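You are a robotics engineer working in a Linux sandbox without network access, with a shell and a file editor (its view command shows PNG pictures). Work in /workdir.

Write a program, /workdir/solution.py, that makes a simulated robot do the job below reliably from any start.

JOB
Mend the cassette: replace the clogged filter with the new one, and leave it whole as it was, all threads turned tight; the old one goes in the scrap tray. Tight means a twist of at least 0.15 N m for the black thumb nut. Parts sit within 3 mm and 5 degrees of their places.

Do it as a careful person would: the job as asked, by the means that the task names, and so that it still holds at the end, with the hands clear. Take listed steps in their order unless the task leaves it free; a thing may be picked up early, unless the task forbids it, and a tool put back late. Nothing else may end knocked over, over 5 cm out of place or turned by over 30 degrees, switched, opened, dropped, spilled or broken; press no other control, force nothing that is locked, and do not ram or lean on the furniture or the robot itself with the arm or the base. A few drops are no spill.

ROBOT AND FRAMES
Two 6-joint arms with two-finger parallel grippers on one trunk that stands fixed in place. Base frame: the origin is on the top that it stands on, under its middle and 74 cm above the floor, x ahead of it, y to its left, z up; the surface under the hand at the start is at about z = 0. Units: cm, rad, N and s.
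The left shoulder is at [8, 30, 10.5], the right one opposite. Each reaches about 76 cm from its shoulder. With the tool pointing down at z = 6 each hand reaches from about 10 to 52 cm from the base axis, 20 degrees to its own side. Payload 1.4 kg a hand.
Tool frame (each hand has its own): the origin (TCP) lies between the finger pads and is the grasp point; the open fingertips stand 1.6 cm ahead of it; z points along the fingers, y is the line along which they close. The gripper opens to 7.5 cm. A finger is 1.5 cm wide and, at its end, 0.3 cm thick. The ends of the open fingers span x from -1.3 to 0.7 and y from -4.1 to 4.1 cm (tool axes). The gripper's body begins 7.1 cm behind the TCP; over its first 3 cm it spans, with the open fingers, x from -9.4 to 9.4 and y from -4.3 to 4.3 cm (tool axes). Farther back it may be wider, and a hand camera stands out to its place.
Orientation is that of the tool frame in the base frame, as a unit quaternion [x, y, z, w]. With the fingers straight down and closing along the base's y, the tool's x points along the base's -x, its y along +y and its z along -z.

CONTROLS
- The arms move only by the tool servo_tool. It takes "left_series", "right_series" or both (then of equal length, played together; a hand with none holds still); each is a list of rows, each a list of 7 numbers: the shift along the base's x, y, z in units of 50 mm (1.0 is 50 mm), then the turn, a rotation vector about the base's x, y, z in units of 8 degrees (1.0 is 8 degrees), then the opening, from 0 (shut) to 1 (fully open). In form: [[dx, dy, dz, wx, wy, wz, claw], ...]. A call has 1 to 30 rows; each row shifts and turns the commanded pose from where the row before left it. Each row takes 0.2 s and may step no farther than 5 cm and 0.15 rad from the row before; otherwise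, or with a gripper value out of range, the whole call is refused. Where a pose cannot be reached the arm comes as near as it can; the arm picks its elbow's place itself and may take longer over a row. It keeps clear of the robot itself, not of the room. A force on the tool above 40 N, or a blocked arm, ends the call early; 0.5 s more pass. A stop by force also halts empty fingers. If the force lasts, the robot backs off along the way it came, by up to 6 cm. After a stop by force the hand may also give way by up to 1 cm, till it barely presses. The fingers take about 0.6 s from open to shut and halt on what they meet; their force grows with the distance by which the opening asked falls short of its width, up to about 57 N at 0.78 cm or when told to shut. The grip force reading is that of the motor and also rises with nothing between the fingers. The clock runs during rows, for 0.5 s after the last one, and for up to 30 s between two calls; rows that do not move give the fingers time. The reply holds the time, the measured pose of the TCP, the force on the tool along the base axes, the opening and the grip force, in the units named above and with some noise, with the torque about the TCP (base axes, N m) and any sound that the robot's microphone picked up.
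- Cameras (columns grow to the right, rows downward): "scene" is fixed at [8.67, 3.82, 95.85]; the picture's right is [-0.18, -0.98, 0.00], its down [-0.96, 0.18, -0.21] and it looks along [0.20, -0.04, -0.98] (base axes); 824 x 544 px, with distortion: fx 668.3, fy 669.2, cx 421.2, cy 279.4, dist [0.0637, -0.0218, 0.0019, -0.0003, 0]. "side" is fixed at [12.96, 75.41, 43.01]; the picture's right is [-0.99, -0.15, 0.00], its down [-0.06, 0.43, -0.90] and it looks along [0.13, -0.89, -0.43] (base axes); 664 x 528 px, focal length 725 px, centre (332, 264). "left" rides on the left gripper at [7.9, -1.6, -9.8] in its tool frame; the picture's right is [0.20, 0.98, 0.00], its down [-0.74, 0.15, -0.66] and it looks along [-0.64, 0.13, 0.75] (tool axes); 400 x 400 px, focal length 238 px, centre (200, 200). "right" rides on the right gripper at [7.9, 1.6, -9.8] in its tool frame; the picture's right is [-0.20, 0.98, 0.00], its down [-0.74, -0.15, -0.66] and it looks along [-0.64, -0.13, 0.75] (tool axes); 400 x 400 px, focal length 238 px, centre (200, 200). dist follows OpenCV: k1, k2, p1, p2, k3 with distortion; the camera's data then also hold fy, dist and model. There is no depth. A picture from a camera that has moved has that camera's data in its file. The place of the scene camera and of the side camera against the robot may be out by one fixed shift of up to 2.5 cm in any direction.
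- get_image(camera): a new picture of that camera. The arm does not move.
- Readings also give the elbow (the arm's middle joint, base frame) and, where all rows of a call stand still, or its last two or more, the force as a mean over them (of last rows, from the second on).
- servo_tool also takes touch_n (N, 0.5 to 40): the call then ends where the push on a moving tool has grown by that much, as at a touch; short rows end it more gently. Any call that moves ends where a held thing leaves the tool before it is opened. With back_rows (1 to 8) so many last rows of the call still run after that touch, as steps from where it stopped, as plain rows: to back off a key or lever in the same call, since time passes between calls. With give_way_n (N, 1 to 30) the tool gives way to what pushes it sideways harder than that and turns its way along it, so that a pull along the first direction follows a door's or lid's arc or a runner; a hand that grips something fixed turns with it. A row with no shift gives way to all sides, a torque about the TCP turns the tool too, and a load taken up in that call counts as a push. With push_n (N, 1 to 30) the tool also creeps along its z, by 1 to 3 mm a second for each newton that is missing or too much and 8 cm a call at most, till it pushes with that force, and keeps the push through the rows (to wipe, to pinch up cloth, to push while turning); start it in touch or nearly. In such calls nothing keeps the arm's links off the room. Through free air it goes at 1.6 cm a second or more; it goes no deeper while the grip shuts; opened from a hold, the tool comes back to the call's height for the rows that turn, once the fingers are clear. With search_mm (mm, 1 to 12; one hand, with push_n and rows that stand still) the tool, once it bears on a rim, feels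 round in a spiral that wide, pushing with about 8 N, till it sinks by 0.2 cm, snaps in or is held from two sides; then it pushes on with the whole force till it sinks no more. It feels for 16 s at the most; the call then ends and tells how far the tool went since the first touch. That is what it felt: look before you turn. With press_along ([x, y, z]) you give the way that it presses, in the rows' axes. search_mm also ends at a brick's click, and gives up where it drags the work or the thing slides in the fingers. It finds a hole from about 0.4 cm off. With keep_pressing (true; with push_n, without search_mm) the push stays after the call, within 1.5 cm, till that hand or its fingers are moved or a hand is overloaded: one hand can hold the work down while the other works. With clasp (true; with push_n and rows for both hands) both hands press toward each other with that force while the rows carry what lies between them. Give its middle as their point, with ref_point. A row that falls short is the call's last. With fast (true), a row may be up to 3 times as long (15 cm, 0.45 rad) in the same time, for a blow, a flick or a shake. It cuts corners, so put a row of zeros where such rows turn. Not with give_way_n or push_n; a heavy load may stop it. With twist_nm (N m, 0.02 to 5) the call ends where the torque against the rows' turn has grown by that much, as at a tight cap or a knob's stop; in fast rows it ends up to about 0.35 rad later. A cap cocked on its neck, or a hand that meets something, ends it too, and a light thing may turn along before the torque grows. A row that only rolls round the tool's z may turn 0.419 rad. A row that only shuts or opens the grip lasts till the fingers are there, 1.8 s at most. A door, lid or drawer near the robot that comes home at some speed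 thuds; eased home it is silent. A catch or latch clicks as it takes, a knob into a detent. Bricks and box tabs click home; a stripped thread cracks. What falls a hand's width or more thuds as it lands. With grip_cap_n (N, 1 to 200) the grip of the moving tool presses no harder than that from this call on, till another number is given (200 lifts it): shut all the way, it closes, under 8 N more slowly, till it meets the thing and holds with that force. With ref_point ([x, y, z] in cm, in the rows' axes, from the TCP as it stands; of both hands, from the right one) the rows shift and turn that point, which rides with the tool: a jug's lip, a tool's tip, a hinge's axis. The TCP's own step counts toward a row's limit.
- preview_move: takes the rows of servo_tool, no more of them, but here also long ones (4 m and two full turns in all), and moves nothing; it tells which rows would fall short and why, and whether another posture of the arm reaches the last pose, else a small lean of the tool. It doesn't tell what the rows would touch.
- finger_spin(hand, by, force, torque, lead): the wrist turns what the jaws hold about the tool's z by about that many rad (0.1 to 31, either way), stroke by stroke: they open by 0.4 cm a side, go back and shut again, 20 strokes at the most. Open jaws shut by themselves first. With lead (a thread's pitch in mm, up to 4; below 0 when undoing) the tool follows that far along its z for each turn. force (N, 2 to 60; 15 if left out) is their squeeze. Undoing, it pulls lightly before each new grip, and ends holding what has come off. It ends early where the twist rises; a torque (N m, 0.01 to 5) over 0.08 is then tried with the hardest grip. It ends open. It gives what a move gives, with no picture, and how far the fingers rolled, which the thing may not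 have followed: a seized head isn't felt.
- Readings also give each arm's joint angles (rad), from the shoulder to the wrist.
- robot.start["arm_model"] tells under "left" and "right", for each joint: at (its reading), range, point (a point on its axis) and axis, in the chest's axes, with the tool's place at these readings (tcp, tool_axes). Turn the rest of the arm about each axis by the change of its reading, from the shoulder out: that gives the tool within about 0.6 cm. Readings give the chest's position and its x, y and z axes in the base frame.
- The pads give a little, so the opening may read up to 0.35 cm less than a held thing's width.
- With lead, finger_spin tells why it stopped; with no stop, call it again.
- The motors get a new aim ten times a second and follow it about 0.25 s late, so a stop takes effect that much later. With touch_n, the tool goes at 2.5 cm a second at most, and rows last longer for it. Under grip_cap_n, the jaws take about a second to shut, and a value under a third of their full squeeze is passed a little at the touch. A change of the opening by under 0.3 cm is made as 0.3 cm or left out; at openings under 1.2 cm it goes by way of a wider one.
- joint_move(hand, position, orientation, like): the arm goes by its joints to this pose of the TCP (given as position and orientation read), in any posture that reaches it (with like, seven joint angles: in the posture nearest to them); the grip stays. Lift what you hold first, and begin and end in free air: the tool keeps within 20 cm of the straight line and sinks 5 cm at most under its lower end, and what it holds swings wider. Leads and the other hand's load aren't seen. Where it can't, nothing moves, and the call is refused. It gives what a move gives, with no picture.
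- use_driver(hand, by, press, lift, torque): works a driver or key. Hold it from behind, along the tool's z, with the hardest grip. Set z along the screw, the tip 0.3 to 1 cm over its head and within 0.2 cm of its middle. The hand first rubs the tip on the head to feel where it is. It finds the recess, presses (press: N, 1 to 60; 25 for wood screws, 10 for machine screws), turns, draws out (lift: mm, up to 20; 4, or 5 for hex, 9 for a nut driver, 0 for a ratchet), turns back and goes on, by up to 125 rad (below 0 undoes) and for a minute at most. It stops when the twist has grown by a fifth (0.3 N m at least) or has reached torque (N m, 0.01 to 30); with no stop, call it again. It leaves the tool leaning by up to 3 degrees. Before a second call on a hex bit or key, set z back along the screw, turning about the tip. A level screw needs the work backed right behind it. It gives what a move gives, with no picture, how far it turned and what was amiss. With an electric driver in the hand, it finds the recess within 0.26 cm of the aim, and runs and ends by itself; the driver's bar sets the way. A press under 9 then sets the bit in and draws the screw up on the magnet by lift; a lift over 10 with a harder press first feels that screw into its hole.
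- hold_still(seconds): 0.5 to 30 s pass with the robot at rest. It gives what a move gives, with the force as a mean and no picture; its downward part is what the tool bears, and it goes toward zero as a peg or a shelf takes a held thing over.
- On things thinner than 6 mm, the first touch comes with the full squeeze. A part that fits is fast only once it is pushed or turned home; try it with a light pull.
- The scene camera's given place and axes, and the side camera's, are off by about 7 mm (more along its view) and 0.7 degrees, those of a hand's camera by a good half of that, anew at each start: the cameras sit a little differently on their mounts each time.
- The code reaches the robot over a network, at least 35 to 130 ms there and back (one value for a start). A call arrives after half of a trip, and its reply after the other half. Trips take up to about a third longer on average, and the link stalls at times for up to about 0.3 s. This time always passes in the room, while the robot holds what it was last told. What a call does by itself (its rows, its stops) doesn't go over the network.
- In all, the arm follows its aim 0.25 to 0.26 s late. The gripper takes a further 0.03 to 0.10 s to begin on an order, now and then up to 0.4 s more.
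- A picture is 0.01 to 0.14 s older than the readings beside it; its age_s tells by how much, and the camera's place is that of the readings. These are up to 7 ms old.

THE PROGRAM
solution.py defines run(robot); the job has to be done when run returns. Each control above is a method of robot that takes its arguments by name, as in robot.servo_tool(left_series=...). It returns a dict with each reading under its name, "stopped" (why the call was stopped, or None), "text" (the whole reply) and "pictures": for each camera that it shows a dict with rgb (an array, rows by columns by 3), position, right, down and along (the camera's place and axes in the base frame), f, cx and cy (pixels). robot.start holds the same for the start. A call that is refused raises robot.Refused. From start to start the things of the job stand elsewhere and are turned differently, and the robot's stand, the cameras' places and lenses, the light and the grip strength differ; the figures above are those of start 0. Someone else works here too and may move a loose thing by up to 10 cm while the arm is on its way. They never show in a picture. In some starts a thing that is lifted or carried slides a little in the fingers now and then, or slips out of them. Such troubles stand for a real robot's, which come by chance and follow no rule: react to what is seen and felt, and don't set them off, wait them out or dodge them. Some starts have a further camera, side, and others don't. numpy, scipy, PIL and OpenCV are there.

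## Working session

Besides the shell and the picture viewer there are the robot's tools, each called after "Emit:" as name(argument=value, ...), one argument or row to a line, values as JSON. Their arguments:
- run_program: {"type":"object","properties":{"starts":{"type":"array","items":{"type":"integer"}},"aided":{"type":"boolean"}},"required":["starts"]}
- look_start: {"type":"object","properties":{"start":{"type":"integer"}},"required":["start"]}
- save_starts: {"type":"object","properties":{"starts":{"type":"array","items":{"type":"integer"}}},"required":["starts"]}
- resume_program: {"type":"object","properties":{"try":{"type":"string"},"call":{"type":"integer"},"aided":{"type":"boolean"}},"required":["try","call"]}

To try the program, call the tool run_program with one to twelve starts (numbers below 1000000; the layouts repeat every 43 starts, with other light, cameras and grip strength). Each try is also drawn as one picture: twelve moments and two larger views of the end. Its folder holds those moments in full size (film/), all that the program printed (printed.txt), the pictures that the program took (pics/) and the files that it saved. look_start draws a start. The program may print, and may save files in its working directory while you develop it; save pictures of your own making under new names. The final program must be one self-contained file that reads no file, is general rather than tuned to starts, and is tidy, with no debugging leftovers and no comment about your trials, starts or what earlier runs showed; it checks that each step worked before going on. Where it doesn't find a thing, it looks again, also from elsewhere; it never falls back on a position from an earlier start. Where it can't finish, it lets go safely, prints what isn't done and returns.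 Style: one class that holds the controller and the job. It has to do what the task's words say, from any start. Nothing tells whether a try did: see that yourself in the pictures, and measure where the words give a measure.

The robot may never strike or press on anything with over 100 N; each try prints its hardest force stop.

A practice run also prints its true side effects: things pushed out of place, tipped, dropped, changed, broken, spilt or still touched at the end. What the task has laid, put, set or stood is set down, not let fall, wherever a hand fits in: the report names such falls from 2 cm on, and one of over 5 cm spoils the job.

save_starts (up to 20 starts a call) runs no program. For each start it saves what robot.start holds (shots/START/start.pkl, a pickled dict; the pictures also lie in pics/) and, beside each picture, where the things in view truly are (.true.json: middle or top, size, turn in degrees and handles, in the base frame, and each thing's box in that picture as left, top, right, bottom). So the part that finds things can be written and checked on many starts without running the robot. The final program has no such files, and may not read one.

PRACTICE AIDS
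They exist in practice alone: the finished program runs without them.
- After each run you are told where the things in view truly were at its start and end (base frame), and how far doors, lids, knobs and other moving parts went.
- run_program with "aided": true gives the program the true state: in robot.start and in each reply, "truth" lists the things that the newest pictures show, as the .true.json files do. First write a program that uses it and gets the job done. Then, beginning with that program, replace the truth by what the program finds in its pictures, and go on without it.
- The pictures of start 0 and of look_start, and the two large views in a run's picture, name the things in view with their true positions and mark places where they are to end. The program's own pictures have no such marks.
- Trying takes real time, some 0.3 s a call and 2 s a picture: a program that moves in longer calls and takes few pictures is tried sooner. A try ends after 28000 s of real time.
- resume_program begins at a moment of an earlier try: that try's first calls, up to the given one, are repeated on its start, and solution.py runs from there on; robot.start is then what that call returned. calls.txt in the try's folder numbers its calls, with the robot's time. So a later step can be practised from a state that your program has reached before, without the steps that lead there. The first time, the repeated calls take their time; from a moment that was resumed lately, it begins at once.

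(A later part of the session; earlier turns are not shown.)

Emit:
run_program(
  starts=[7,23,21,12,39,2],
  aided=true,
)

```text
start 7: the program ran to its end; ended at 100 s after 55 calls; force stops 0; side effects: none; picture: runs/024_start7/film.png
truly, at the start (base frame, cm): cassette frame middle [41.6, -1.2, 2.8], turned -117.0 degrees; carbon pad middle [41.6, -1.2, 0.7], turned -117.0 degrees; new filter middle [20.1, -1.0, 0.8], turned 172.0 degrees; dust screen middle [41.6, -1.2, 3.1], turned -117.0 degrees; grille middle [41.6, -1.2, 3.9], turned -117.0 degrees; black thumb nut middle [46.1, 7.7, 5.0], turned -117.0 degrees; black thumb nut middle [37.1, -10.2, 5.0], turned -117.0 degrees; clogged filter middle [41.6, -1.2, 1.9], turned -117.0 degrees; scrap tray top [36.2, -29.6, 0.4], turned -129.0 degrees; battery lid middle [38.7, 29.2, 1.7], turned -90.0 degrees; scrap tray middle [36.2, -29.6, 1.4], turned -129.0 degrees; black battery middle [31.9, 31.4, 1.5], turned -90.0 degrees; black battery middle [31.9, 27.0, 1.5], turned -90.0 degrees; parts board middle [32.9, 34.2, 0.8], turned -90.0 degrees; circuit board middle [35.9, 39.3, 2.1], turned -92.0 degrees; infrared window middle [25.3, 29.2, 1.4], turned -87.0 degrees
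truly, at the end (base frame, cm): cassette frame middle [41.6, -1.2, 2.8], turned -117.0 degrees; carbon pad middle [41.6, -1.2, 0.7], turned -117.0 degrees; new filter middle [20.1, -1.0, 0.8], turned 172.0 degrees; dust screen middle [41.6, -1.2, 3.1], turned -117.0 degrees; grille middle [41.6, -1.2, 3.9], turned -117.0 degrees; black thumb nut middle [46.1, 7.7, 5.0], turned -117.0 degrees; black thumb nut middle [37.1, -10.2, 5.0], turned -117.0 degrees; clogged filter middle [41.6, -1.2, 1.9], turned -117.0 degrees; scrap tray top [36.2, -29.6, 0.4], turned -129.0 degrees; key mat middle [26.1, 39.4, 1.2], turned -90.0 degrees; infrared window middle [25.3, 29.2, 1.4], turned -87.0 degrees; black battery middle [31.9, 31.4, 1.5], turned -90.0 degrees; parts board middle [32.9, 34.2, 0.8], turned -90.0 degrees; black battery middle [31.9, 27.0, 1.5], turned -90.0 degrees; circuit board middle [35.9, 39.3, 2.1], turned -92.0 degrees; scrap tray middle [36.2, -29.6, 1.4], turned -129.0 degrees

start 23: the program ran to its end; ended at 65 s after 41 calls; force stops 0; side effects: none; picture: runs/024_start23/film.png
truly, at the start (base frame, cm): cassette frame middle [27.7, -28.3, 2.8], turned -85.0 degrees; carbon pad middle [27.7, -28.3, 0.7], turned -85.0 degrees; new filter middle [13.2, -10.9, 0.8], turned 146.0 degrees; dust screen middle [27.7, -28.3, 3.1], turned -85.0 degrees; grille middle [27.7, -28.3, 3.9], turned -85.0 degrees; black thumb nut middle [26.9, -18.4, 5.0], turned -85.0 degrees; black thumb nut middle [28.6, -38.3, 5.0], turned -85.0 degrees; clogged filter middle [27.7, -28.3, 1.9], turned -85.0 degrees; scrap tray top [34.5, -57.5, 0.4], turned -118.0 degrees; circuit board middle [35.9, 19.3, 2.1], turned -92.0 degrees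; remote control leaflet middle [58.3, 31.0, 13.3], turned -90.0 degrees; front shell middle [32.4, 43.3, 2.2], turned -89.0 degrees; parts board middle [32.9, 14.2, 0.8], turned -90.0 degrees; filter cassette leaflet middle [61.8, -27.6, 13.3], turned -94.0 degrees; parts board middle [32.9, 47.8, 0.8], turned -90.0 degrees; black battery middle [31.9, 7.0, 1.5], turned -90.0 degrees
truly, at the end (base frame, cm): cassette frame middle [27.7, -28.3, 2.8], turned -85.0 degrees; carbon pad middle [27.7, -28.3, 0.7], turned -85.0 degrees; new filter middle [13.2, -10.9, 0.8], turned 146.0 degrees; dust screen middle [27.7, -28.3, 3.1], turned -85.0 degrees; grille middle [27.7, -28.3, 3.9], turned -85.0 degrees; black thumb nut middle [26.9, -18.4, 5.0], turned -85.0 degrees; black thumb nut middle [28.6, -38.3, 5.0], turned -85.0 degrees; clogged filter middle [27.7, -28.3, 1.9], turned -85.0 degrees; scrap tray top [34.5, -57.5, 0.4], turned -118.0 degrees; front shell middle [32.4, 43.3, 2.2], turned -89.0 degrees; key mat middle [26.1, 19.4, 1.2], turned -90.0 degrees; parts board middle [32.9, 47.8, 0.8], turned -90.0 degrees; circuit board middle [35.9, 19.3, 2.1], turned -92.0 degrees; display frame middle [38.4, 53.0, 1.7], turned -93.0 degrees; parts board middle [32.9, 14.2, 0.8], turned -90.0 degrees; infrared window middle [25.3, 9.2, 1.4], turned -87.0 degrees

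start 21: the program ran to its end; ended at 23 s after 18 calls; force stops 0; side effects: none; picture: runs/024_start21/film.png
truly, at the start (base frame, cm): cassette frame middle [23.6, 14.6, 2.8], turned -45.0 degrees; carbon pad middle [23.6, 14.6, 0.7], turned -45.0 degrees; new filter middle [27.7, 31.5, 0.8], turned -17.0 degrees; dust screen middle [23.6, 14.6, 3.1], turned -45.0 degrees; grille middle [23.6, 14.6, 3.9], turned -45.0 degrees; black thumb nut middle [16.5, 21.7, 5.0], turned -45.0 degrees; black thumb nut middle [30.6, 7.5, 5.0], turned -45.0 degrees; clogged filter middle [23.6, 14.6, 1.9], turned -45.0 degrees; scrap tray top [28.9, -10.1, 0.4], turned -89.0 degrees; black battery middle [31.9, 42.0, 1.5], turned -90.0 degrees; battery lid middle [38.7, 44.2, 1.7], turned -90.0 degrees; black battery middle [31.9, 46.4, 1.5], turned -90.0 degrees; infrared window middle [25.3, 44.2, 1.4], turned -87.0 degrees; parts board middle [32.9, 49.2, 0.8], turned -90.0 degrees; scrap tray middle [28.9, -10.1, 1.4], turned -89.0 degrees; filter cassette leaflet middle [58.3, 5.6, 13.3], turned -81.0 degrees
truly, at the end (base frame, cm): cassette frame middle [23.6, 14.6, 2.8], turned -45.0 degrees; carbon pad middle [23.6, 14.6, 0.7], turned -45.0 degrees; new filter middle [27.7, 31.5, 0.8], turned -17.0 degrees; dust screen middle [23.6, 14.6, 3.1], turned -45.0 degrees; grille middle [23.6, 14.6, 3.9], turned -45.0 degrees; black thumb nut middle [16.5, 21.7, 5.0], turned -45.0 degrees; black thumb nut middle [30.6, 7.5, 5.0], turned -45.0 degrees; clogged filter middle [23.6, 14.6, 1.9], turned -45.0 degrees; scrap tray top [28.9, -10.1, 0.4], turned -89.0 degrees; infrared window middle [25.3, 44.2, 1.4], turned -87.0 degrees;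 black battery middle [31.9, 42.0, 1.5], turned -90.0 degrees; black battery middle [31.9, 46.4, 1.5], turned -90.0 degrees; key mat middle [26.1, 54.4, 1.2], turned -90.0 degrees; parts board middle [32.9, 49.2, 0.8], turned -90.0 degrees; battery lid middle [38.7, 44.2, 1.7], turned -90.0 degrees; circuit board middle [35.9, 54.3, 2.1], turned -92.0 degrees

start 12: the program ran to its end; ended at 23 s after 18 calls; force stops 0; side effects: none; picture: runs/024_start12/film.png
truly, at the start (base frame, cm): cassette frame middle [16.0, 1.9, 2.8], turned -51.0 degrees; carbon pad middle [16.0, 1.9, 0.7], turned -51.0 degrees; new filter middle [20.3, 21.5, 0.8], turned 171.0 degrees; dust screen middle [16.0, 1.9, 3.1], turned -51.0 degrees; grille middle [16.0, 1.9, 3.9], turned -51.0 degrees; black thumb nut middle [9.7, 9.7, 5.0], turned -51.0 degrees; black thumb nut middle [22.2, -5.9, 5.0], turned -51.0 degrees; scrap tray top [24.7, -20.2, 0.4], turned -63.0 degrees; battery lid middle [33.7, 44.2, 1.7], turned -90.0 degrees; black battery middle [26.9, 42.0, 1.5], turned -90.0 degrees; scrap tray middle [24.7, -20.2, 1.4], turned -63.0 degrees; black battery middle [26.9, 46.4, 1.5], turned -90.0 degrees; parts board middle [27.9, 49.2, 0.8], turned -90.0 degrees; filter cassette leaflet middle [56.3, 9.2, 13.3], turned -102.0 degrees; infrared window middle [20.3, 44.2, 1.4], turned -87.0 degrees; circuit board middle [30.9, 54.3, 2.1], turned -92.0 degrees
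truly, at the end (base frame, cm): cassette frame middle [16.0, 1.9, 2.8], turned -51.0 degrees; carbon pad middle [16.0, 1.9, 0.7], turned -51.0 degrees; new filter middle [20.3, 21.5, 0.8], turned 171.0 degrees; dust screen middle [16.0, 1.9, 3.1], turned -51.0 degrees; grille middle [16.0, 1.9, 3.9], turned -51.0 degrees; black thumb nut middle [9.7, 9.7, 5.0], turned -51.0 degrees; black thumb nut middle [22.2, -5.9, 5.0], turned -51.0 degrees; scrap tray top [24.7, -20.2, 0.4], turned -63.0 degrees; infrared window middle [20.3, 44.2, 1.4], turned -87.0 degrees; black battery middle [26.9, 42.0, 1.5], turned -90.0 degrees; black battery middle [26.9, 46.4, 1.5], turned -90.0 degrees; battery lid middle [33.7, 44.2, 1.7], turned -90.0 degrees; parts board middle [27.9, 49.2, 0.8], turned -90.0 degrees; scrap tray middle [24.7, -20.2, 1.4], turned -63.0 degrees; key mat middle [21.1, 54.4, 1.2], turned -90.0 degrees; circuit board middle [30.9, 54.3, 2.1], turned -92.0 degrees

start 39: the program ran to its end; ended at 90 s after 53 calls; force stops 0; side effects: none; picture: runs/024_start39/film.png
truly, at the start (base frame, cm): cassette frame middle [33.4, -8.6, 2.8], turned -77.0 degrees; carbon pad middle [33.4, -8.6, 0.7], turned -77.0 degrees; new filter middle [16.7, 13.1, 0.8], turned -22.0 degrees; dust screen middle [33.4, -8.6, 3.1], turned -77.0 degrees; grille middle [33.4, -8.6, 3.9], turned -77.0 degrees; black thumb nut middle [31.1, 1.1, 5.0], turned -77.0 degrees; black thumb nut middle [35.7, -18.3, 5.0], turned -77.0 degrees; clogged filter middle [33.4, -8.6, 1.9], turned -77.0 degrees; scrap tray top [40.6, -35.7, 0.4], turned -64.0 degrees; battery lid middle [38.7, 29.2, 1.7], turned -90.0 degrees; scrap tray middle [40.6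, -35.7, 1.4], turned -64.0 degrees; black battery middle [31.9, 31.4, 1.5], turned -90.0 degrees; black battery middle [31.9, 27.0, 1.5], turned -90.0 degrees; parts board middle [32.9, 34.2, 0.8], turned -90.0 degrees; circuit board middle [35.9, 39.3, 2.1], turned -92.0 degrees; infrared window middle [25.3, 29.2, 1.4], turned -87.0 degrees
truly, at the end (base frame, cm): cassette frame middle [33.4, -8.6, 2.8], turned -77.0 degrees; carbon pad middle [33.4, -8.6, 0.7], turned -77.0 degrees; new filter middle [16.7, 13.1, 0.8], turned -22.0 degrees; dust screen middle [33.4, -8.6, 3.1], turned -77.0 degrees; grille middle [33.4, -8.6, 3.9], turned -77.0 degrees; black thumb nut middle [31.1, 1.1, 5.0], turned -77.0 degrees; black thumb nut middle [35.7, -18.3, 5.0], turned -77.0 degrees; clogged filter middle [33.4, -8.6, 1.9], turned -77.0 degrees; scrap tray top [40.6, -35.7, 0.4], turned -64.0 degrees; key mat middle [26.1, 39.4, 1.2], turned -90.0 degrees; infrared window middle [25.3, 29.2, 1.4], turned -87.0 degrees; black battery middle [31.9, 31.4, 1.5], turned -90.0 degrees; parts board middle [32.9, 34.2, 0.8], turned -90.0 degrees; black battery middle [31.9, 27.0, 1.5], turned -90.0 degrees; circuit board middle [35.9, 39.3, 2.1], turned -92.0 degrees; battery lid middle [38.7, 29.2, 1.7], turned -90.0 degrees

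start 2: the program ran to its end; ended at 25 s after 18 calls; force stops 0; side effects: none; picture: runs/024_start2/film.png
truly, at the start (base frame, cm): cassette frame middle [22.7, -4.9, 2.8], turned -82.0 degrees; carbon pad middle [22.7, -4.9, 0.7], turned -82.0 degrees; new filter middle [40.8, 18.0, 0.8], turned -45.0 degrees; dust screen middle [22.7, -4.9, 3.1], turned -82.0 degrees; grille middle [22.7, -4.9, 3.9], turned -82.0 degrees; black thumb nut middle [21.3, 5.0, 5.0], turned -82.0 degrees; black thumb nut middle [24.1, -14.8, 5.0], turned -82.0 degrees; clogged filter middle [22.7, -4.9, 1.9], turned -82.0 degrees; scrap tray top [26.6, -28.1, 0.4], turned -109.0 degrees; battery lid middle [38.7, 39.2, 1.7], turned -90.0 degrees; black battery middle [31.9, 37.0, 1.5], turned -90.0 degrees; black battery middle [31.9, 41.4, 1.5], turned -90.0 degrees; scrap tray middle [26.6, -28.1, 1.4], turned -109.0 degrees; parts board middle [32.9, 44.2, 0.8], turned -90.0 degrees; infrared window middle [25.3, 39.2, 1.4], turned -87.0 degrees; circuit board middle [35.9, 49.3, 2.1], turned -92.0 degrees
truly, at the end (base frame, cm): cassette frame middle [22.7, -4.9, 2.8], turned -82.0 degrees; carbon pad middle [22.7, -4.9, 0.7], turned -82.0 degrees; new filter middle [40.8, 18.0, 0.8], turned -45.0 degrees; dust screen middle [22.7, -4.9, 3.1], turned -82.0 degrees; grille middle [22.7, -4.9, 3.9], turned -82.0 degrees; black thumb nut middle [21.3, 5.0, 5.0], turned -82.0 degrees; black thumb nut middle [24.1, -14.8, 5.0], turned -82.0 degrees; clogged filter middle [22.7, -4.9, 1.9], turned -82.0 degrees; scrap tray top [26.6, -28.1, 0.4], turned -109.0 degrees; infrared window middle [25.3, 39.2, 1.4], turned -87.0 degrees; black battery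 middle [31.9, 37.0, 1.5], turned -90.0 degrees; black battery middle [31.9, 41.4, 1.5], turned -90.0 degrees; key mat middle [26.1, 49.4, 1.2], turned -90.0 degrees; scrap tray middle [26.6, -28.1, 1.4], turned -109.0 degrees; parts board middle [32.9, 44.2, 0.8], turned -90.0 degrees; battery lid middle [38.7, 39.2, 1.7], turned -90.0 degrees
```

```bash
cd /workdir; ls v runs | head -100; for s in 21 12 2 23; do echo == $s; tail -n 15 runs/024_start$s/dbg.txt; done
```

```text
runs:
004_start0
005_start24
005_start26
005_start41
005_start7
006_start0
007_start0
008_start0
009_start0
010_start0
011_start0
012_start0
013_start0
014_start0
014_start33
014_start37
015_start0
016_start0
017_start0
018_start0
019_start0
020_start0
021_start0
021_start37
022_start0
023_start0
023_start37
024_start12
024_start2
024_start21
024_start23
024_start39
024_start7

v:
0head.py
1geom.py
2shape.py
3arm.py
4see.py
5find.py
dev.py
lay.py
lib.py
m0.png
mk.sh
t1.py
t10.py
t2.py
t3.py
t4.py
t5.py
t6.py
t7.py
t8.py
t9.py
x0.py
x1.py
x2.py
x3.py
x4.py
x5.py
x6.py
x7.py
== 21
    try: exp(x)
         ~~~^^^
  File "solution.py", line 652, in exp
    for v in x.survey(h): x.views[-1]['tag']='survey'
             ~~~~~~~~^^^
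  File "solution.py", line 580, in survey
    self.travel(hand, self.leaning(hand, goal, lean))
    ~~~~~~~~~~~^^^^^^^^^^^^^^^^^^^^^^^^^^^^^^^^^^^^^^
  File "solution.py", line 444, in travel
    self.move(hand, goal)
    ~~~~~~~~~^^^^^^^^^^^^
  File "solution.py", line 403, in move
    raise Trouble(f"the {hand} hand was stopped: {stop}")
<run_path>.Trouble: the right hand was stopped: stopped in row 5 (right hand): the arm was blocked (forearm on something outside); the commanded pose is now the measured one

== 12
    try: exp(x)
         ~~~^^^
  File "solution.py", line 652, in exp
    for v in x.survey(h): x.views[-1]['tag']='survey'
             ~~~~~~~~^^^
  File "solution.py", line 580, in survey
    self.travel(hand, self.leaning(hand, goal, lean))
    ~~~~~~~~~~~^^^^^^^^^^^^^^^^^^^^^^^^^^^^^^^^^^^^^^
  File "solution.py", line 444, in travel
    self.move(hand, goal)
    ~~~~~~~~~^^^^^^^^^^^^
  File "solution.py", line 403, in move
    raise Trouble(f"the {hand} hand was stopped: {stop}")
<run_path>.Trouble: the right hand was stopped: stopped in row 5 (right hand): the arm was blocked (forearm on something outside); the commanded pose is now the measured one

== 2
    try: exp(x)
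         ~~~^^^
  File "solution.py", line 652, in exp
    for v in x.survey(h): x.views[-1]['tag']='survey'
             ~~~~~~~~^^^
  File "solution.py", line 580, in survey
    self.travel(hand, self.leaning(hand, goal, lean))
    ~~~~~~~~~~~^^^^^^^^^^^^^^^^^^^^^^^^^^^^^^^^^^^^^^
  File "solution.py", line 444, in travel
    self.move(hand, goal)
    ~~~~~~~~~^^^^^^^^^^^^
  File "solution.py", line 403, in move
    raise Trouble(f"the {hand} hand was stopped: {stop}")
<run_path>.Trouble: the right hand was stopped: stopped in row 6 (right hand): the arm was blocked (forearm on something outside); the commanded pose is now the measured one

== 23
   look 290 0.99 [-0.08 -0.03  0.   -0.19  0.18 -0.  ] [ 28.43 -28.18 -85.55]
Traceback (most recent call last):
  File "solution.py", line 634, in run
    try: exp(x)
         ~~~^^^
  File "solution.py", line 664, in exp
    x.travel(h,next(x.viewpoints(h,t,1)));x.photograph(h);x.views[-1]['tag']=n;x.rest(h)
    ~~~~~~~~^^^^^^^^^^^^^^^^^^^^^^^^^^^^^
  File "solution.py", line 444, in travel
    self.move(hand, goal)
    ~~~~~~~~~^^^^^^^^^^^^
  File "solution.py", line 403, in move
    raise Trouble(f"the {hand} hand was stopped: {stop}")
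<run_path>.Trouble: the right hand was stopped: row 13 (row 13: the arm would meet the robot's body; short by 0.4 cm and 0.087 rad)
```

```bash
cd /workdir/v; cat 0head.py 1geom.py 2shape.py
```

```text
"""Replace the clogged filter of the cassette and screw the cassette together again.

Lengths are in cm and angles in rad. Poses are 4x4 matrices in the base frame. The hand cameras
do all the finding; every look also refines a model of how the arm differs from its readings.
"""
from itertools import product
from types import SimpleNamespace

import cv2
import numpy as np
from scipy.ndimage import map_coordinates

HANDS = ("left", "right")
SIDE = {"left": 1, "right": -1}
OTHER = {"left": "right", "right": "left"}
JOINTS = [0, 1, 3, 4, 5, 6]
CARRY = 8.8                 # height of the TCP at which hand and load clear everything
TIP = 1.55                  # from the TCP to the fingertips
WRIST = (-4.4, 0, -16.6, 1)  # where the last two joint axes meet, in the tool frame
LEVEL_JOINTS = np.array([[1, 0, 0, 0, 0, 0], [0, 1, 0, -1, 0, 0], [0, 0, 1, -1, 0, 0]]).T  # motions that keep the tilt
FRICTION = np.radians([.25, .68, .5, .45, .47, .45])  # by how much a joint trails its command

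# Errors of an arm: base shift and tilt, joint offsets, sag, backlash, camera shift and tilt.
ERROR_MEAN = np.r_[0, 0, -.25, np.radians([0, -.9, 0, 0, 0, 0, 0, 0, .3, -.1, 1, .85]),
                   np.radians([-.16, -.03, .02, -.06, -.07, -.05]), 0, .05, 0, 0, 0, 0]
ERROR_SPREAD = np.r_[.6, .6, .3, np.radians([.4, .5, 1, 1, 1, 2.5, 2.5, 2.5]),
                     np.radians([.3] * 4 + [.02] * 6), .03, .05, .04, np.radians([.1] * 3)]
ERRORS = len(ERROR_MEAN)


class Trouble(Exception):
    """A step did not work."""


# ---------------------------------------------------------------- geometry

def rotation(vector):
    return cv2.Rodrigues(np.asarray(vector, float))[0]


def pose(position=(0, 0, 0), turn=(0, 0, 0)):
    """A pose from a position and a rotation vector or matrix."""
    out = np.eye(4)
    out[:3, :3] = turn if np.ndim(turn) == 2 else rotation(turn)
    out[:3, 3] = position
    return out


def inverse(a):
    return pose(-a[:3, :3].T @ a[:3, 3], a[:3, :3].T)


def apply(a, points):
    return np.asarray(points) @ a[:3, :3].T + a[:3, 3]


def turn_of(a):
    return cv2.Rodrigues(np.ascontiguousarray(a[:3, :3]))[0].ravel() if np.trace(a[:3, :3]) < 2.99 \
        else np.array([a[2, 1] - a[1, 2], a[0, 2] - a[2, 0], a[1, 0] - a[0, 1]]) / 2


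def difference(a, b):
    """The shift and the turn, in base axes, that take pose b to pose a."""
    return np.r_[a[:3, 3] - b[:3, 3], turn_of(a[:3, :3] @ b[:3, :3].T)]


def wrap(angle, period=2 * np.pi):
    return (angle + period / 2) % period - period / 2


def yaw_of(a):
    return np.arctan2(a[1, 0], a[0, 0])


def flat(x, y, yaw, z=0.0):
    return pose((x, y, z), (0, 0, yaw))


def down(x, y, z, heading):
    """Fingers straight down; the hand's camera looks along the heading."""
    return flat(x, y, heading, z) @ np.diag([-1.0, 1, -1, 1])


def raised(a, height):
    return pose((0, 0, height)) @ a


def at_height(a, z):
    return raised(a, z - a[2, 3])


def project(picture, points):
    """Pixels of points that are given in the camera's frame."""
    return points[..., :2] / np.maximum(points[..., 2:], .1) * picture["f"] + [picture["cx"] - .5, picture["cy"] - .5]


def corners(size):
    return np.array([(x, y, z) for x in (-.5, .5) for y in (-.5, .5) for z in (0, 1)]) * size


# ---------------------------------------------------------------- what the things look like
# An edge point is a row: x, y, z where it faces away from the camera, z where it faces the camera,
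# outward normal (2), and +1 if the thing's own colour channel is brighter inside than outside.

def rectangle(length, width, top, bottom=None, sign=1, step=.5, margin=.5, at=(0, 0)):
    rows = []
    for span, reach, along, across in ((length, width, (1, 0), (0, 1)), (width, length, (0, 1), (1, 0))):
        count = int(np.floor((span - 2 * margin) / step)) + 1
        for t in (np.arange(count) - (count - 1) / 2) * step:
            for normal in (np.array(across), -np.array(across)):
                place = np.multiply(along, t) + normal * reach / 2 + at
                rows.append([*place, top, top if bottom is None else bottom, *normal, sign])
    return rows


def circle(radius, top, bottom, sign, count):
    angles = np.arange(count) * 2 * np.pi / count
    return [[radius * c, radius * s, top, bottom, c, s, sign] for c, s in zip(np.cos(angles), np.sin(angles))]


def shape(size, channel, contrast, *edges):
    """A channel weighs red, green and blue; the contrast is that of a clear edge in it."""
    return SimpleNamespace(size=size, channel=np.array(channel, np.float32), contrast=contrast, edges=np.vstack(edges))


RED, BLUE = (1, 0, 0), (0, 0, 1)
FILTER = shape((16.8, 5, 1.6), RED, 15, rectangle(16.8, 5, 1.6), rectangle(16.3, 4.5, 1.6, sign=-1))
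NUT = shape((2.6, 2.6, 1.4), BLUE, 15, circle(1.3, 1.4, 0, -1, 24))
SHAPES = {
    "grille": shape((22.8, 5.6, .8), RED, 25, rectangle(22.8, 5.6, .8, 0),
                    *(rectangle(.9, 4.2, .8, None, -1, .7, .3, (i * 1.3, 0)) for i in range(-6, 7))),
    "screen": shape((22.8, 5.6, .8), (0, -1, 1), 8, rectangle(22.8, 5.6, .8, 0),
                    *(rectangle(8.15, 4.55, .8, None, -1, .4, at=(x, 0)) for x in (-4.29, 4.29))),
    "frame": shape((22.8, 6, 2.7), RED, 12,
                   *(rectangle(2.87, 5.55, 2.7, None, 1, .3, .35, (x, 0)) for x in (-9.9, 9.9)),
                   *(rectangle(3, .41, 2.1, at=(x, y)) for x in (-6.9, 6.9) for y in (-2.76, 2.76)),
                   *(rectangle(9, .41, 1, at=(0, y)) for y in (-2.76, 2.76))),
    "tray": shape((21.5, 10, 2.8), (1, 0, -1), 15, rectangle(21.5, 10, 2.8, margin=1)),
    "clogged filter": FILTER, "new filter": FILTER, "left nut": NUT, "right nut": NUT,
}

# Straight outlines of the open fingers as the left camera sees them: from, to, side, points.
FINGER_LINES = np.array([
    [.70, -2.43, -5.22, .69, -.68, -1.01, -1, 14], [.66, -.65, -.5, .65, -.36, 1.15, -1, 5],
    [.66, -.22, 1.56, .64, -.08, 1.54, -1, 2], [-.76, .04, 1.07, -6.16, -.3, -4.88, -1, 18],
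    [-5.07, .2, -3.69, -.81, -.04, 1.08, 1, 14], [-.45, -.01, 1.45, .3, 0, 1.53, 1, 3],
    [.64, .08, 1.54, .66, .22, 1.56, 1, 2], [.67, .34, 1.15, .66, .77, -1.15, 1, 7],
    [.67, .92, -1.54, .68, 2.23, -4.69, 1, 12], [.59, 2.39, -4.95, .56, 2.44, -6.7, 1, 8],
    [.07, -2.5, -7.05, .05, -.37, -7.05, 0, 8]])
FINGER_HULL = np.array([(x, y, 1.65) for x in (.75, -.7) for y in (-.15, .35)] + [(.75, 1, -1.4)]
                       + [(x, y, z) for x in (.75, -6.4) for y in (-.5, 2.6) for z in (-5, -7.2)])
BODY_HULL = np.array([(x, y, z) for x in (-8, 3) for y in (-6, 6) for z in (-7, -18)])
LEFT_CAMERA = pose((7.865, -1.627, -9.766), rotation(turn_of(np.array(
    [[.2026, -.7385, -.6431], [.9793, .1531, .1327], [0, -.6566, .7542]]))))


def hide(mask, picture, points):
    """Marks the hull of points (camera frame) in a mask."""
    hull = cv2.convexHull(np.clip(project(picture, points), -3000, 3000).astype(np.int32))
    cv2.fillConvexPoly(mask, hull, 1)
    cv2.polylines(mask, [hull], True, 1, 3)


def find_edges(image, picture, points, tangents, outward, reach):
    """Looks across each expected edge (camera frame) for the steepest fall in brightness.

    Returns the pixels, their normals, how far along them the edge lies, and its strength.
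    """
    pixels = project(picture, points)
    along = project(picture, points + .01 * tangents) - pixels
    along /= np.linalg.norm(along, axis=1)[:, None] + 1e-12
    normals = along[:, ::-1] * (-1, 1)
    normals *= np.sign(((project(picture, points + .01 * outward) - pixels) * normals).sum(1))[:, None]
    steps = np.arange(-reach - 1, reach + 1.01, .25)
    samples = pixels[:, None, None] + normals[:, None, None] * steps[:, None, None] + along[:, None, None] * np.c_[[-1, 0, 1]]
    profile = map_coordinates(image, [samples[..., 1], samples[..., 0]], order=1, mode="nearest").mean(2)
    fall, steps = profile[:, :-4] - profile[:, 4:], steps[2:-2]
    best = (fall * np.exp(-.5 * (steps / reach) ** 2))[:, 2:-2].argmax(1) + 2
    before, peak, after = (fall[np.arange(len(best)), best + k] for k in (-2, 0, 2))
    offsets = steps[best] + .5 * np.clip(.5 * (before - after) / np.minimum(before - 2 * peak + after, -1e-6), -1, 1)
    return pixels, normals, offsets, peak


def fit_edges(image, picture, hidden, edges_at, guess, spread, reaches, contrast):
    """Fits a pose (camera frame) to edges in an image, starting from a guess with a 6x6 covariance.

    edges_at(eye) gives points, tangents and normals towards the dark, all in the thing's frame.
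    """
    change, weight = np.zeros(7), np.zeros((7, 7))
    weight[:6, :6], weight[6, 6] = np.linalg.inv(spread), 4.0
    for reach in reaches:
        now = guess @ pose(change[:3], change[3:6])
        points, tangents, outward = edges_at(inverse(now)[:3, 3])
        pixels, normals, offsets, strength = find_edges(
            image, picture, apply(now, points), tangents @ now[:3, :3].T, outward @ now[:3, :3].T, reach)
        cells = np.clip(np.rint(pixels), 0, np.array(hidden.shape[::-1]) - 1).astype(int)
        shown = ~hidden[cells[:, 1], cells[:, 0]]
        targets = (pixels * normals).sum(1) + offsets
        for _ in range(4):
            now = guess @ pose(change[:3], change[3:6])
            seen = apply(now, points)
            depth = np.maximum(seen[:, 2:], .1)
            misses = targets - (project(picture, seen) * normals).sum(1) - change[6]
            slope = picture["f"] * np.c_[normals, -(normals * seen[:, :2]).sum(1)[:, None] / depth] / depth @ now[:3, :3]
            jacobian = np.c_[slope, np.cross(points, slope), np.ones(len(points))]
            trust = shown * np.clip(strength / contrast - .2, 0, 1) / (1 + (misses / (.3 * reach)) ** 2) ** 2 / (.25 * reach) ** 2
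            information = jacobian.T @ (jacobian * trust[:, None]) + weight
            change += np.linalg.solve(information, jacobian.T @ (trust * misses) - weight @ change)
    matched = shown & (np.abs(misses) < .9) & (strength > .3 * contrast)
    return SimpleNamespace(pose=guess @ pose(change[:3], change[3:6]), change=change[:6], shown=shown, matched=matched,
                           spread=np.linalg.inv(information)[:6, :6], share=matched.sum() / max(shown.sum(), 1),
                           surprise=change[:6] @ weight[:6, :6] @ change[:6])


def outline(edges, eye):
    """Points, tangents and normals towards the dark of a thing's edges as seen from the eye."""
    facing = ((eye[:2] - edges[:, :2]) * edges[:, 4:6]).sum(1) > 0
    zero = np.zeros(len(edges))
    return (np.c_[edges[:, :2], np.where(facing, edges[:, 3], edges[:, 2])],
            np.c_[-edges[:, 5], edges[:, 4], zero], np.c_[edges[:, 4:6] * edges[:, 6:], zero])


def camera_on_hand(picture, hand):
    """Measures where a hand's camera sits in the tool frame, from a picture of the open fingers."""
    blue = picture["rgb"][:, ::SIDE[hand], 2].astype(np.float32)
    points, tangents = [], []
    for line in FINGER_LINES:
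        for t in np.linspace(0, 1, int(line[7])):
            points.append(line[:3] * (1 - t) + line[3:6] * t + (0, 3.75 * line[6], 0))
            tangents.append((line[3:6] - line[:3]) / np.linalg.norm(line[3:6] - line[:3]))
    points, tangents = apply(inverse(LEFT_CAMERA), points), np.array(tangents) @ LEFT_CAMERA[:3, :3]
    outward = np.cross(points, tangents)
    normals = outward[:, :2] / np.linalg.norm(outward[:, :2], axis=1)[:, None]
    rise = np.dstack(np.gradient(cv2.GaussianBlur(np.log(blue + 10), (0, 0), 1.5))[::-1])
    shifts = np.mgrid[-.8:.81:.08, -.8:.81:.08, -1.5:1.51:.15].reshape(3, -1).T
    cells = np.clip(np.rint(project(picture, points + shifts[:, None])), 0, len(blue) - 1).astype(int)
    scores = np.clip(-(rise[cells[..., 1], cells[..., 0]] * normals).sum(2), -.03, .08).sum(1)
    fit = fit_edges(blue, picture, np.zeros(blue.shape, bool), lambda eye: (points, tangents, outward),
                    pose(shifts[scores.argmax()]), np.diag([.3, .3, .5, .0045, .0045, .0045]) ** 2, (4, 3, 2, 1.5, 1.5), 20)
    camera = LEFT_CAMERA @ inverse(fit.pose)
    return np.diag([1, SIDE[hand], 1, 1]) @ camera @ np.diag([SIDE[hand], 1, 1, 1]), fit.share
```

```bash
cd /workdir/v; cat 3arm.py
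```

```text
class CassetteJob:
    def __init__(self, robot):
        self.robot = robot
        self.reading = robot.start
        self.arms = {hand: self.new_arm(hand, i) for i, hand in enumerate(HANDS)}
        self.things = {name: SimpleNamespace(name=name, shape=shape, level=0.0, known=False,
                                             slot=slice(2 * ERRORS + 3 * i, 2 * ERRORS + 3 * i + 3))
                       for i, (name, shape) in enumerate(SHAPES.items())}
        # One estimate holds the errors of both arms and x, y and yaw of every thing.
        self.state = np.r_[ERROR_MEAN, ERROR_MEAN, np.zeros(3 * len(SHAPES))]
        self.doubt = np.diag(np.r_[ERROR_SPREAD, ERROR_SPREAD, np.ones(3 * len(SHAPES))] ** 2)
        self.take_reading(robot.start)

    # ------------------------------------------------------------ the arms

    def new_arm(self, hand, index):
        model, picture = self.reading["arm_model"][hand], self.reading["pictures"][hand]
        chest = pose(self.reading["chest position"], np.array(self.reading["chest axes"]).T)
        axes = np.array(model["axis"])[JOINTS] @ chest[:3, :3].T
        tool = pose(model["tcp"], rotation(turn_of(np.array(model["tool_axes"]).T)))
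        at = np.array(model["at"])[JOINTS]
        return SimpleNamespace(
            at=at, q=at, limits=np.array(model["range"])[JOINTS], points=apply(chest, model["point"])[JOINTS],
            axes=axes / np.linalg.norm(axes, axis=1)[:, None], tool=chest @ tool,
            errors=slice(index * ERRORS, (index + 1) * ERRORS), slack=np.zeros(6), lag=np.zeros(6),
            lens=picture, camera=camera_on_hand(picture, hand)[0], gap=7.5, held=None, grasp=None)

    def chain(self, hand, q):
        """The tool's pose as the readings give it at these joint angles, and its Jacobian."""
        arm, frame, points, axes = self.arms[hand], np.eye(4), [], []
        for point, axis, angle in zip(arm.points, arm.axes, q - arm.at):
            points.append(apply(frame, point))
            axes.append(frame[:3, :3] @ axis)
            turn = rotation(axis * angle)
            frame = frame @ pose(point - turn @ point, turn)
        tool = frame @ arm.tool
        return tool, np.c_[np.cross(axes, tool[:3, 3] - points), axes].T

    def tool(self, hand, q=None, slack=None, state=None):
        """Where the tool truly is."""
        arm = self.arms[hand]
        q = arm.q if q is None else q
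        errors = (self.state if state is None else state)[arm.errors]
        sag = np.r_[0, errors[11:15], 0] * -self.chain(hand, q)[1][2] / 30
        play = errors[15:21] * (arm.slack if slack is None else slack)
        base = pose(arm.points[0] + errors[:3], (errors[3], errors[4], 0)) @ pose(-arm.points[0])
        return base @ self.chain(hand, q + errors[5:11] + sag + play)[0]

    def eye(self, hand, q=None, slack=None, state=None):
        """Where the hand's camera truly is."""
        errors = (self.state if state is None else state)[self.arms[hand].errors]
        return self.tool(hand, q, slack, state) @ self.arms[hand].camera @ pose(errors[21:24], errors[24:27])

    def roll_for(self, hand, goal):
        """The roll joint's angle, roughly, for a pose with the fingers down."""
        x, y = (goal @ WRIST)[:2] - self.arms[hand].points[0, :2]
        return wrap(yaw_of(-goal) - np.arctan2(y, x))

    def joints_for(self, hand, goal, near=None, slack=np.zeros(6)):
        """Joint angles that truly put the tool at the goal, or None."""
        arm, roll = self.arms[hand], self.roll_for(hand, goal)
        x, y = (goal @ WRIST)[:2] - arm.points[0, :2]
        q = np.array([-np.arctan2(y, x) * SIDE[hand], .3, 1.7, 1.1, 1.57, roll * SIDE[hand]]) if near is None else near
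        scale = np.repeat([1, 20], 3)
        for _ in range(14):
            miss = difference(goal, self.tool(hand, q, slack)) * scale
            if np.abs(miss).max() < .004:
                return q
            jacobian = self.chain(hand, q)[1] * scale[:, None]
            step = np.linalg.solve(jacobian.T @ jacobian + .2 * np.eye(6), jacobian.T @ miss)
            q = q + step * min(1, .5 / np.abs(step).max())
        return None

    def room(self, hand, goal):
        """How far (rad) the joints stay from their limits at the goal; below 0 it is out of reach."""
        q, limits = self.joints_for(hand, goal), self.arms[hand].limits
        return -1.0 if q is None else min((q - limits[:, 0]).min(), (limits[:, 1] - q).min())

    def take_reading(self, reply):
        self.reading = reply
        for hand, arm in self.arms.items():
            q = np.array(reply[hand + "_joint angles"])[JOINTS]
            tool, jacobian = self.chain(hand, q)
            jacobian = jacobian[:3]
            q = q + jacobian.T @ np.linalg.solve(jacobian @ jacobian.T + 900 * np.eye(3), reply[hand + "_position"] - tool[:3, 3])
            moved = q - arm.q
            arm.slack = np.clip(arm.slack + moved / .003, -1, 1)
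            arm.q, arm.lag = q, arm.lag - moved
            offsets = np.arange(5, 11) + arm.errors.start
            self.doubt[offsets, offsets] += 1e-6 * np.abs(moved)

    def play(self, hand, commands, **options):
        """Commands joint angles, one row each or more where a step is too long.

        Returns why the arm stopped short, if it did.
        """
        arm, rows = self.arms[hand], []
        last = self.chain(hand, arm.q + arm.lag)[0]
        for q in commands:
            command = self.chain(hand, q)[0]
            step = difference(command, last)
            step[:3] = command[:3, 3].round(2) - last[:3, 3].round(2)
            parts = 1 + int(max(np.linalg.norm(step[:3]) / 4.5, np.linalg.norm(step[3:]) / .145) / (3 if "fast" in options else 1))
            rows += [[*map(float, step[:3] / 5 / parts), *map(float, np.degrees(step[3:]) / 8 / parts), arm.gap / 7.5]] * parts
            last = command
        for i in range(0, len(rows), 30):
            self.take_reading(self.robot.servo_tool(**{hand + "_series": rows[i:i + 30]}, **options))
            stop = self.reading["stopped"] or next((self.reading[key] for key in self.reading if "out of reach" in key), None)
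            if stop:
                arm.lag = np.zeros(6)
                return stop
        arm.lag = commands[-1] - arm.q
        return None

    def follow(self, hand, path, **options):
        """Moves through joint angles and leads every joint by its friction."""
        arm, commands = self.arms[hand], []
        before, lead = arm.q, arm.lag
        for q in path:
            push = np.clip((q - before) / .002, -1, 1)
            before, lead = q, np.clip(lead + 1.7 * FRICTION * push, -.85 * FRICTION, .85 * FRICTION)
            commands.append(q + lead)
        return self.play(hand, commands, **options)

    def wiggle(self, hand, path):
        """Moves through joint angles with a slight wiggle that frees the joints, and lets it die away."""
        pattern = FRICTION * (1, 1, -1, 1, 1, 1)
        strengths = [2.5] * len(path) + list(np.linspace(2.5, .8, 6)) + [0]
        return self.play(hand, [path[min(i, len(path) - 1)] + (-1) ** i * strength * pattern for i, strength in enumerate(strengths)])

    def set_gap(self, hand, gap, force=200):
        arm = self.arms[hand]
        arm.gap = float(gap)
        self.play(hand, [arm.q + arm.lag] * 2, grip_cap_n=force)
        return self.reading[hand + "_finger_gap"]

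    def line(self, hand, goal, step=2.5):
        """Joint angles along which the wrist goes straight to the goal."""
        arm = self.arms[hand]
        end = self.joints_for(hand, goal)
        if end is None or (end < arm.limits[:, 0]).any() or (end > arm.limits[:, 1]).any():
            raise Trouble(f"the {hand} hand cannot reach {goal[:3, 3].round()}")
        change = end - arm.q
        first, last = (self.chain(hand, q)[0] @ WRIST for q in (arm.q, end))
        count = 1 + int(np.linalg.norm(last - first) / step + abs(change[5]) / .25 + abs(change[1:4].sum()) / .1)
        path = []
        for t in np.arange(1, count + 1) / count:
            q = arm.q + t * change
            for _ in range(3):
                tool, jacobian = self.chain(hand, q)
                wrist = (tool @ WRIST)[:3]
                slope = (jacobian[:3] + np.cross(jacobian[3:].T, wrist - tool[:3, 3]).T) @ LEVEL_JOINTS
                q = q + LEVEL_JOINTS @ np.linalg.solve(slope, (first + t * (last - first))[:3] - wrist)
            path.append(q)
        return path

    def move(self, hand, goal, step=2.5):
        stop = self.follow(hand, self.line(hand, goal, step))
        if stop:
            raise Trouble(f"the {hand} hand was stopped: {stop}")

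    def settle(self, hand, goal, within=.1):
        """Brings the tool exactly to a pose nearby, in free air. Returns how far off it stays."""
        arm, gain = self.arms[hand], 1.0
        for _ in range(6):
            self.wiggle(hand, [arm.q + gain * (self.line(hand, goal)[-1] - arm.q)])
            arm.lag, gain = np.zeros(6), .8
            miss = np.linalg.norm(difference(goal, self.tool(hand)) * (1, 1, .7, 4, 4, 8))
            if miss < within:
                break
        return miss

    def leaning(self, hand, goal, angle):
        """The pose with the fingers leaning away from the arm's base, which lengthens its reach."""
        x, y = goal[:2, 3] - self.arms[hand].points[0, :2]
        return pose(goal[:3, 3], rotation(np.array([y, -x, 0]) * angle / np.hypot(x, y)) @ goal[:3, :3])

    def overhead(self, hand, goal, spacious=False):
        """A reachable pose at carrying height over a pose; if spacious, also away from the mast and the base."""
        x, y, z = goal[:3, 3]
        for post, distance in (((0, 0), 21), (self.arms[hand].points[0, :2], 19)) if spacious else ():
            offset = np.subtract((x, y), post)
            x, y = post + offset * max(distance / np.linalg.norm(offset), 1)
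        for angle in np.arange(0, .4, .04):
            height = max(z, CARRY + (9 * angle if self.arms[hand].held else 0))
            stop = self.leaning(hand, down(x, y, height, yaw_of(-goal)), angle)
            if self.room(hand, stop) > .02:
                return stop
        return None

    def travel(self, hand, goal):
        """Goes up, across and down to a pose."""
        here = self.tool(hand)
        if np.linalg.norm(difference(goal, here) * (1, 1, 0, 0, 0, 10)) > .7:
            spacious = bool(self.arms[hand].held)
            for stop in (self.overhead(hand, here), self.overhead(hand, here, spacious),
                         self.overhead(hand, goal, spacious), self.overhead(hand, goal)):
                if stop is not None and all(np.linalg.norm(difference(stop, other) * (1, 1, 1, 0, 0, 10)) > .6
                                            for other in (goal, self.tool(hand))):
                    self.move(hand, stop)
        self.move(hand, goal)

    def rest(self, hand):
        self.travel(hand, down(20, 36 * SIDE[hand], 13, .3 * SIDE[hand]))
```

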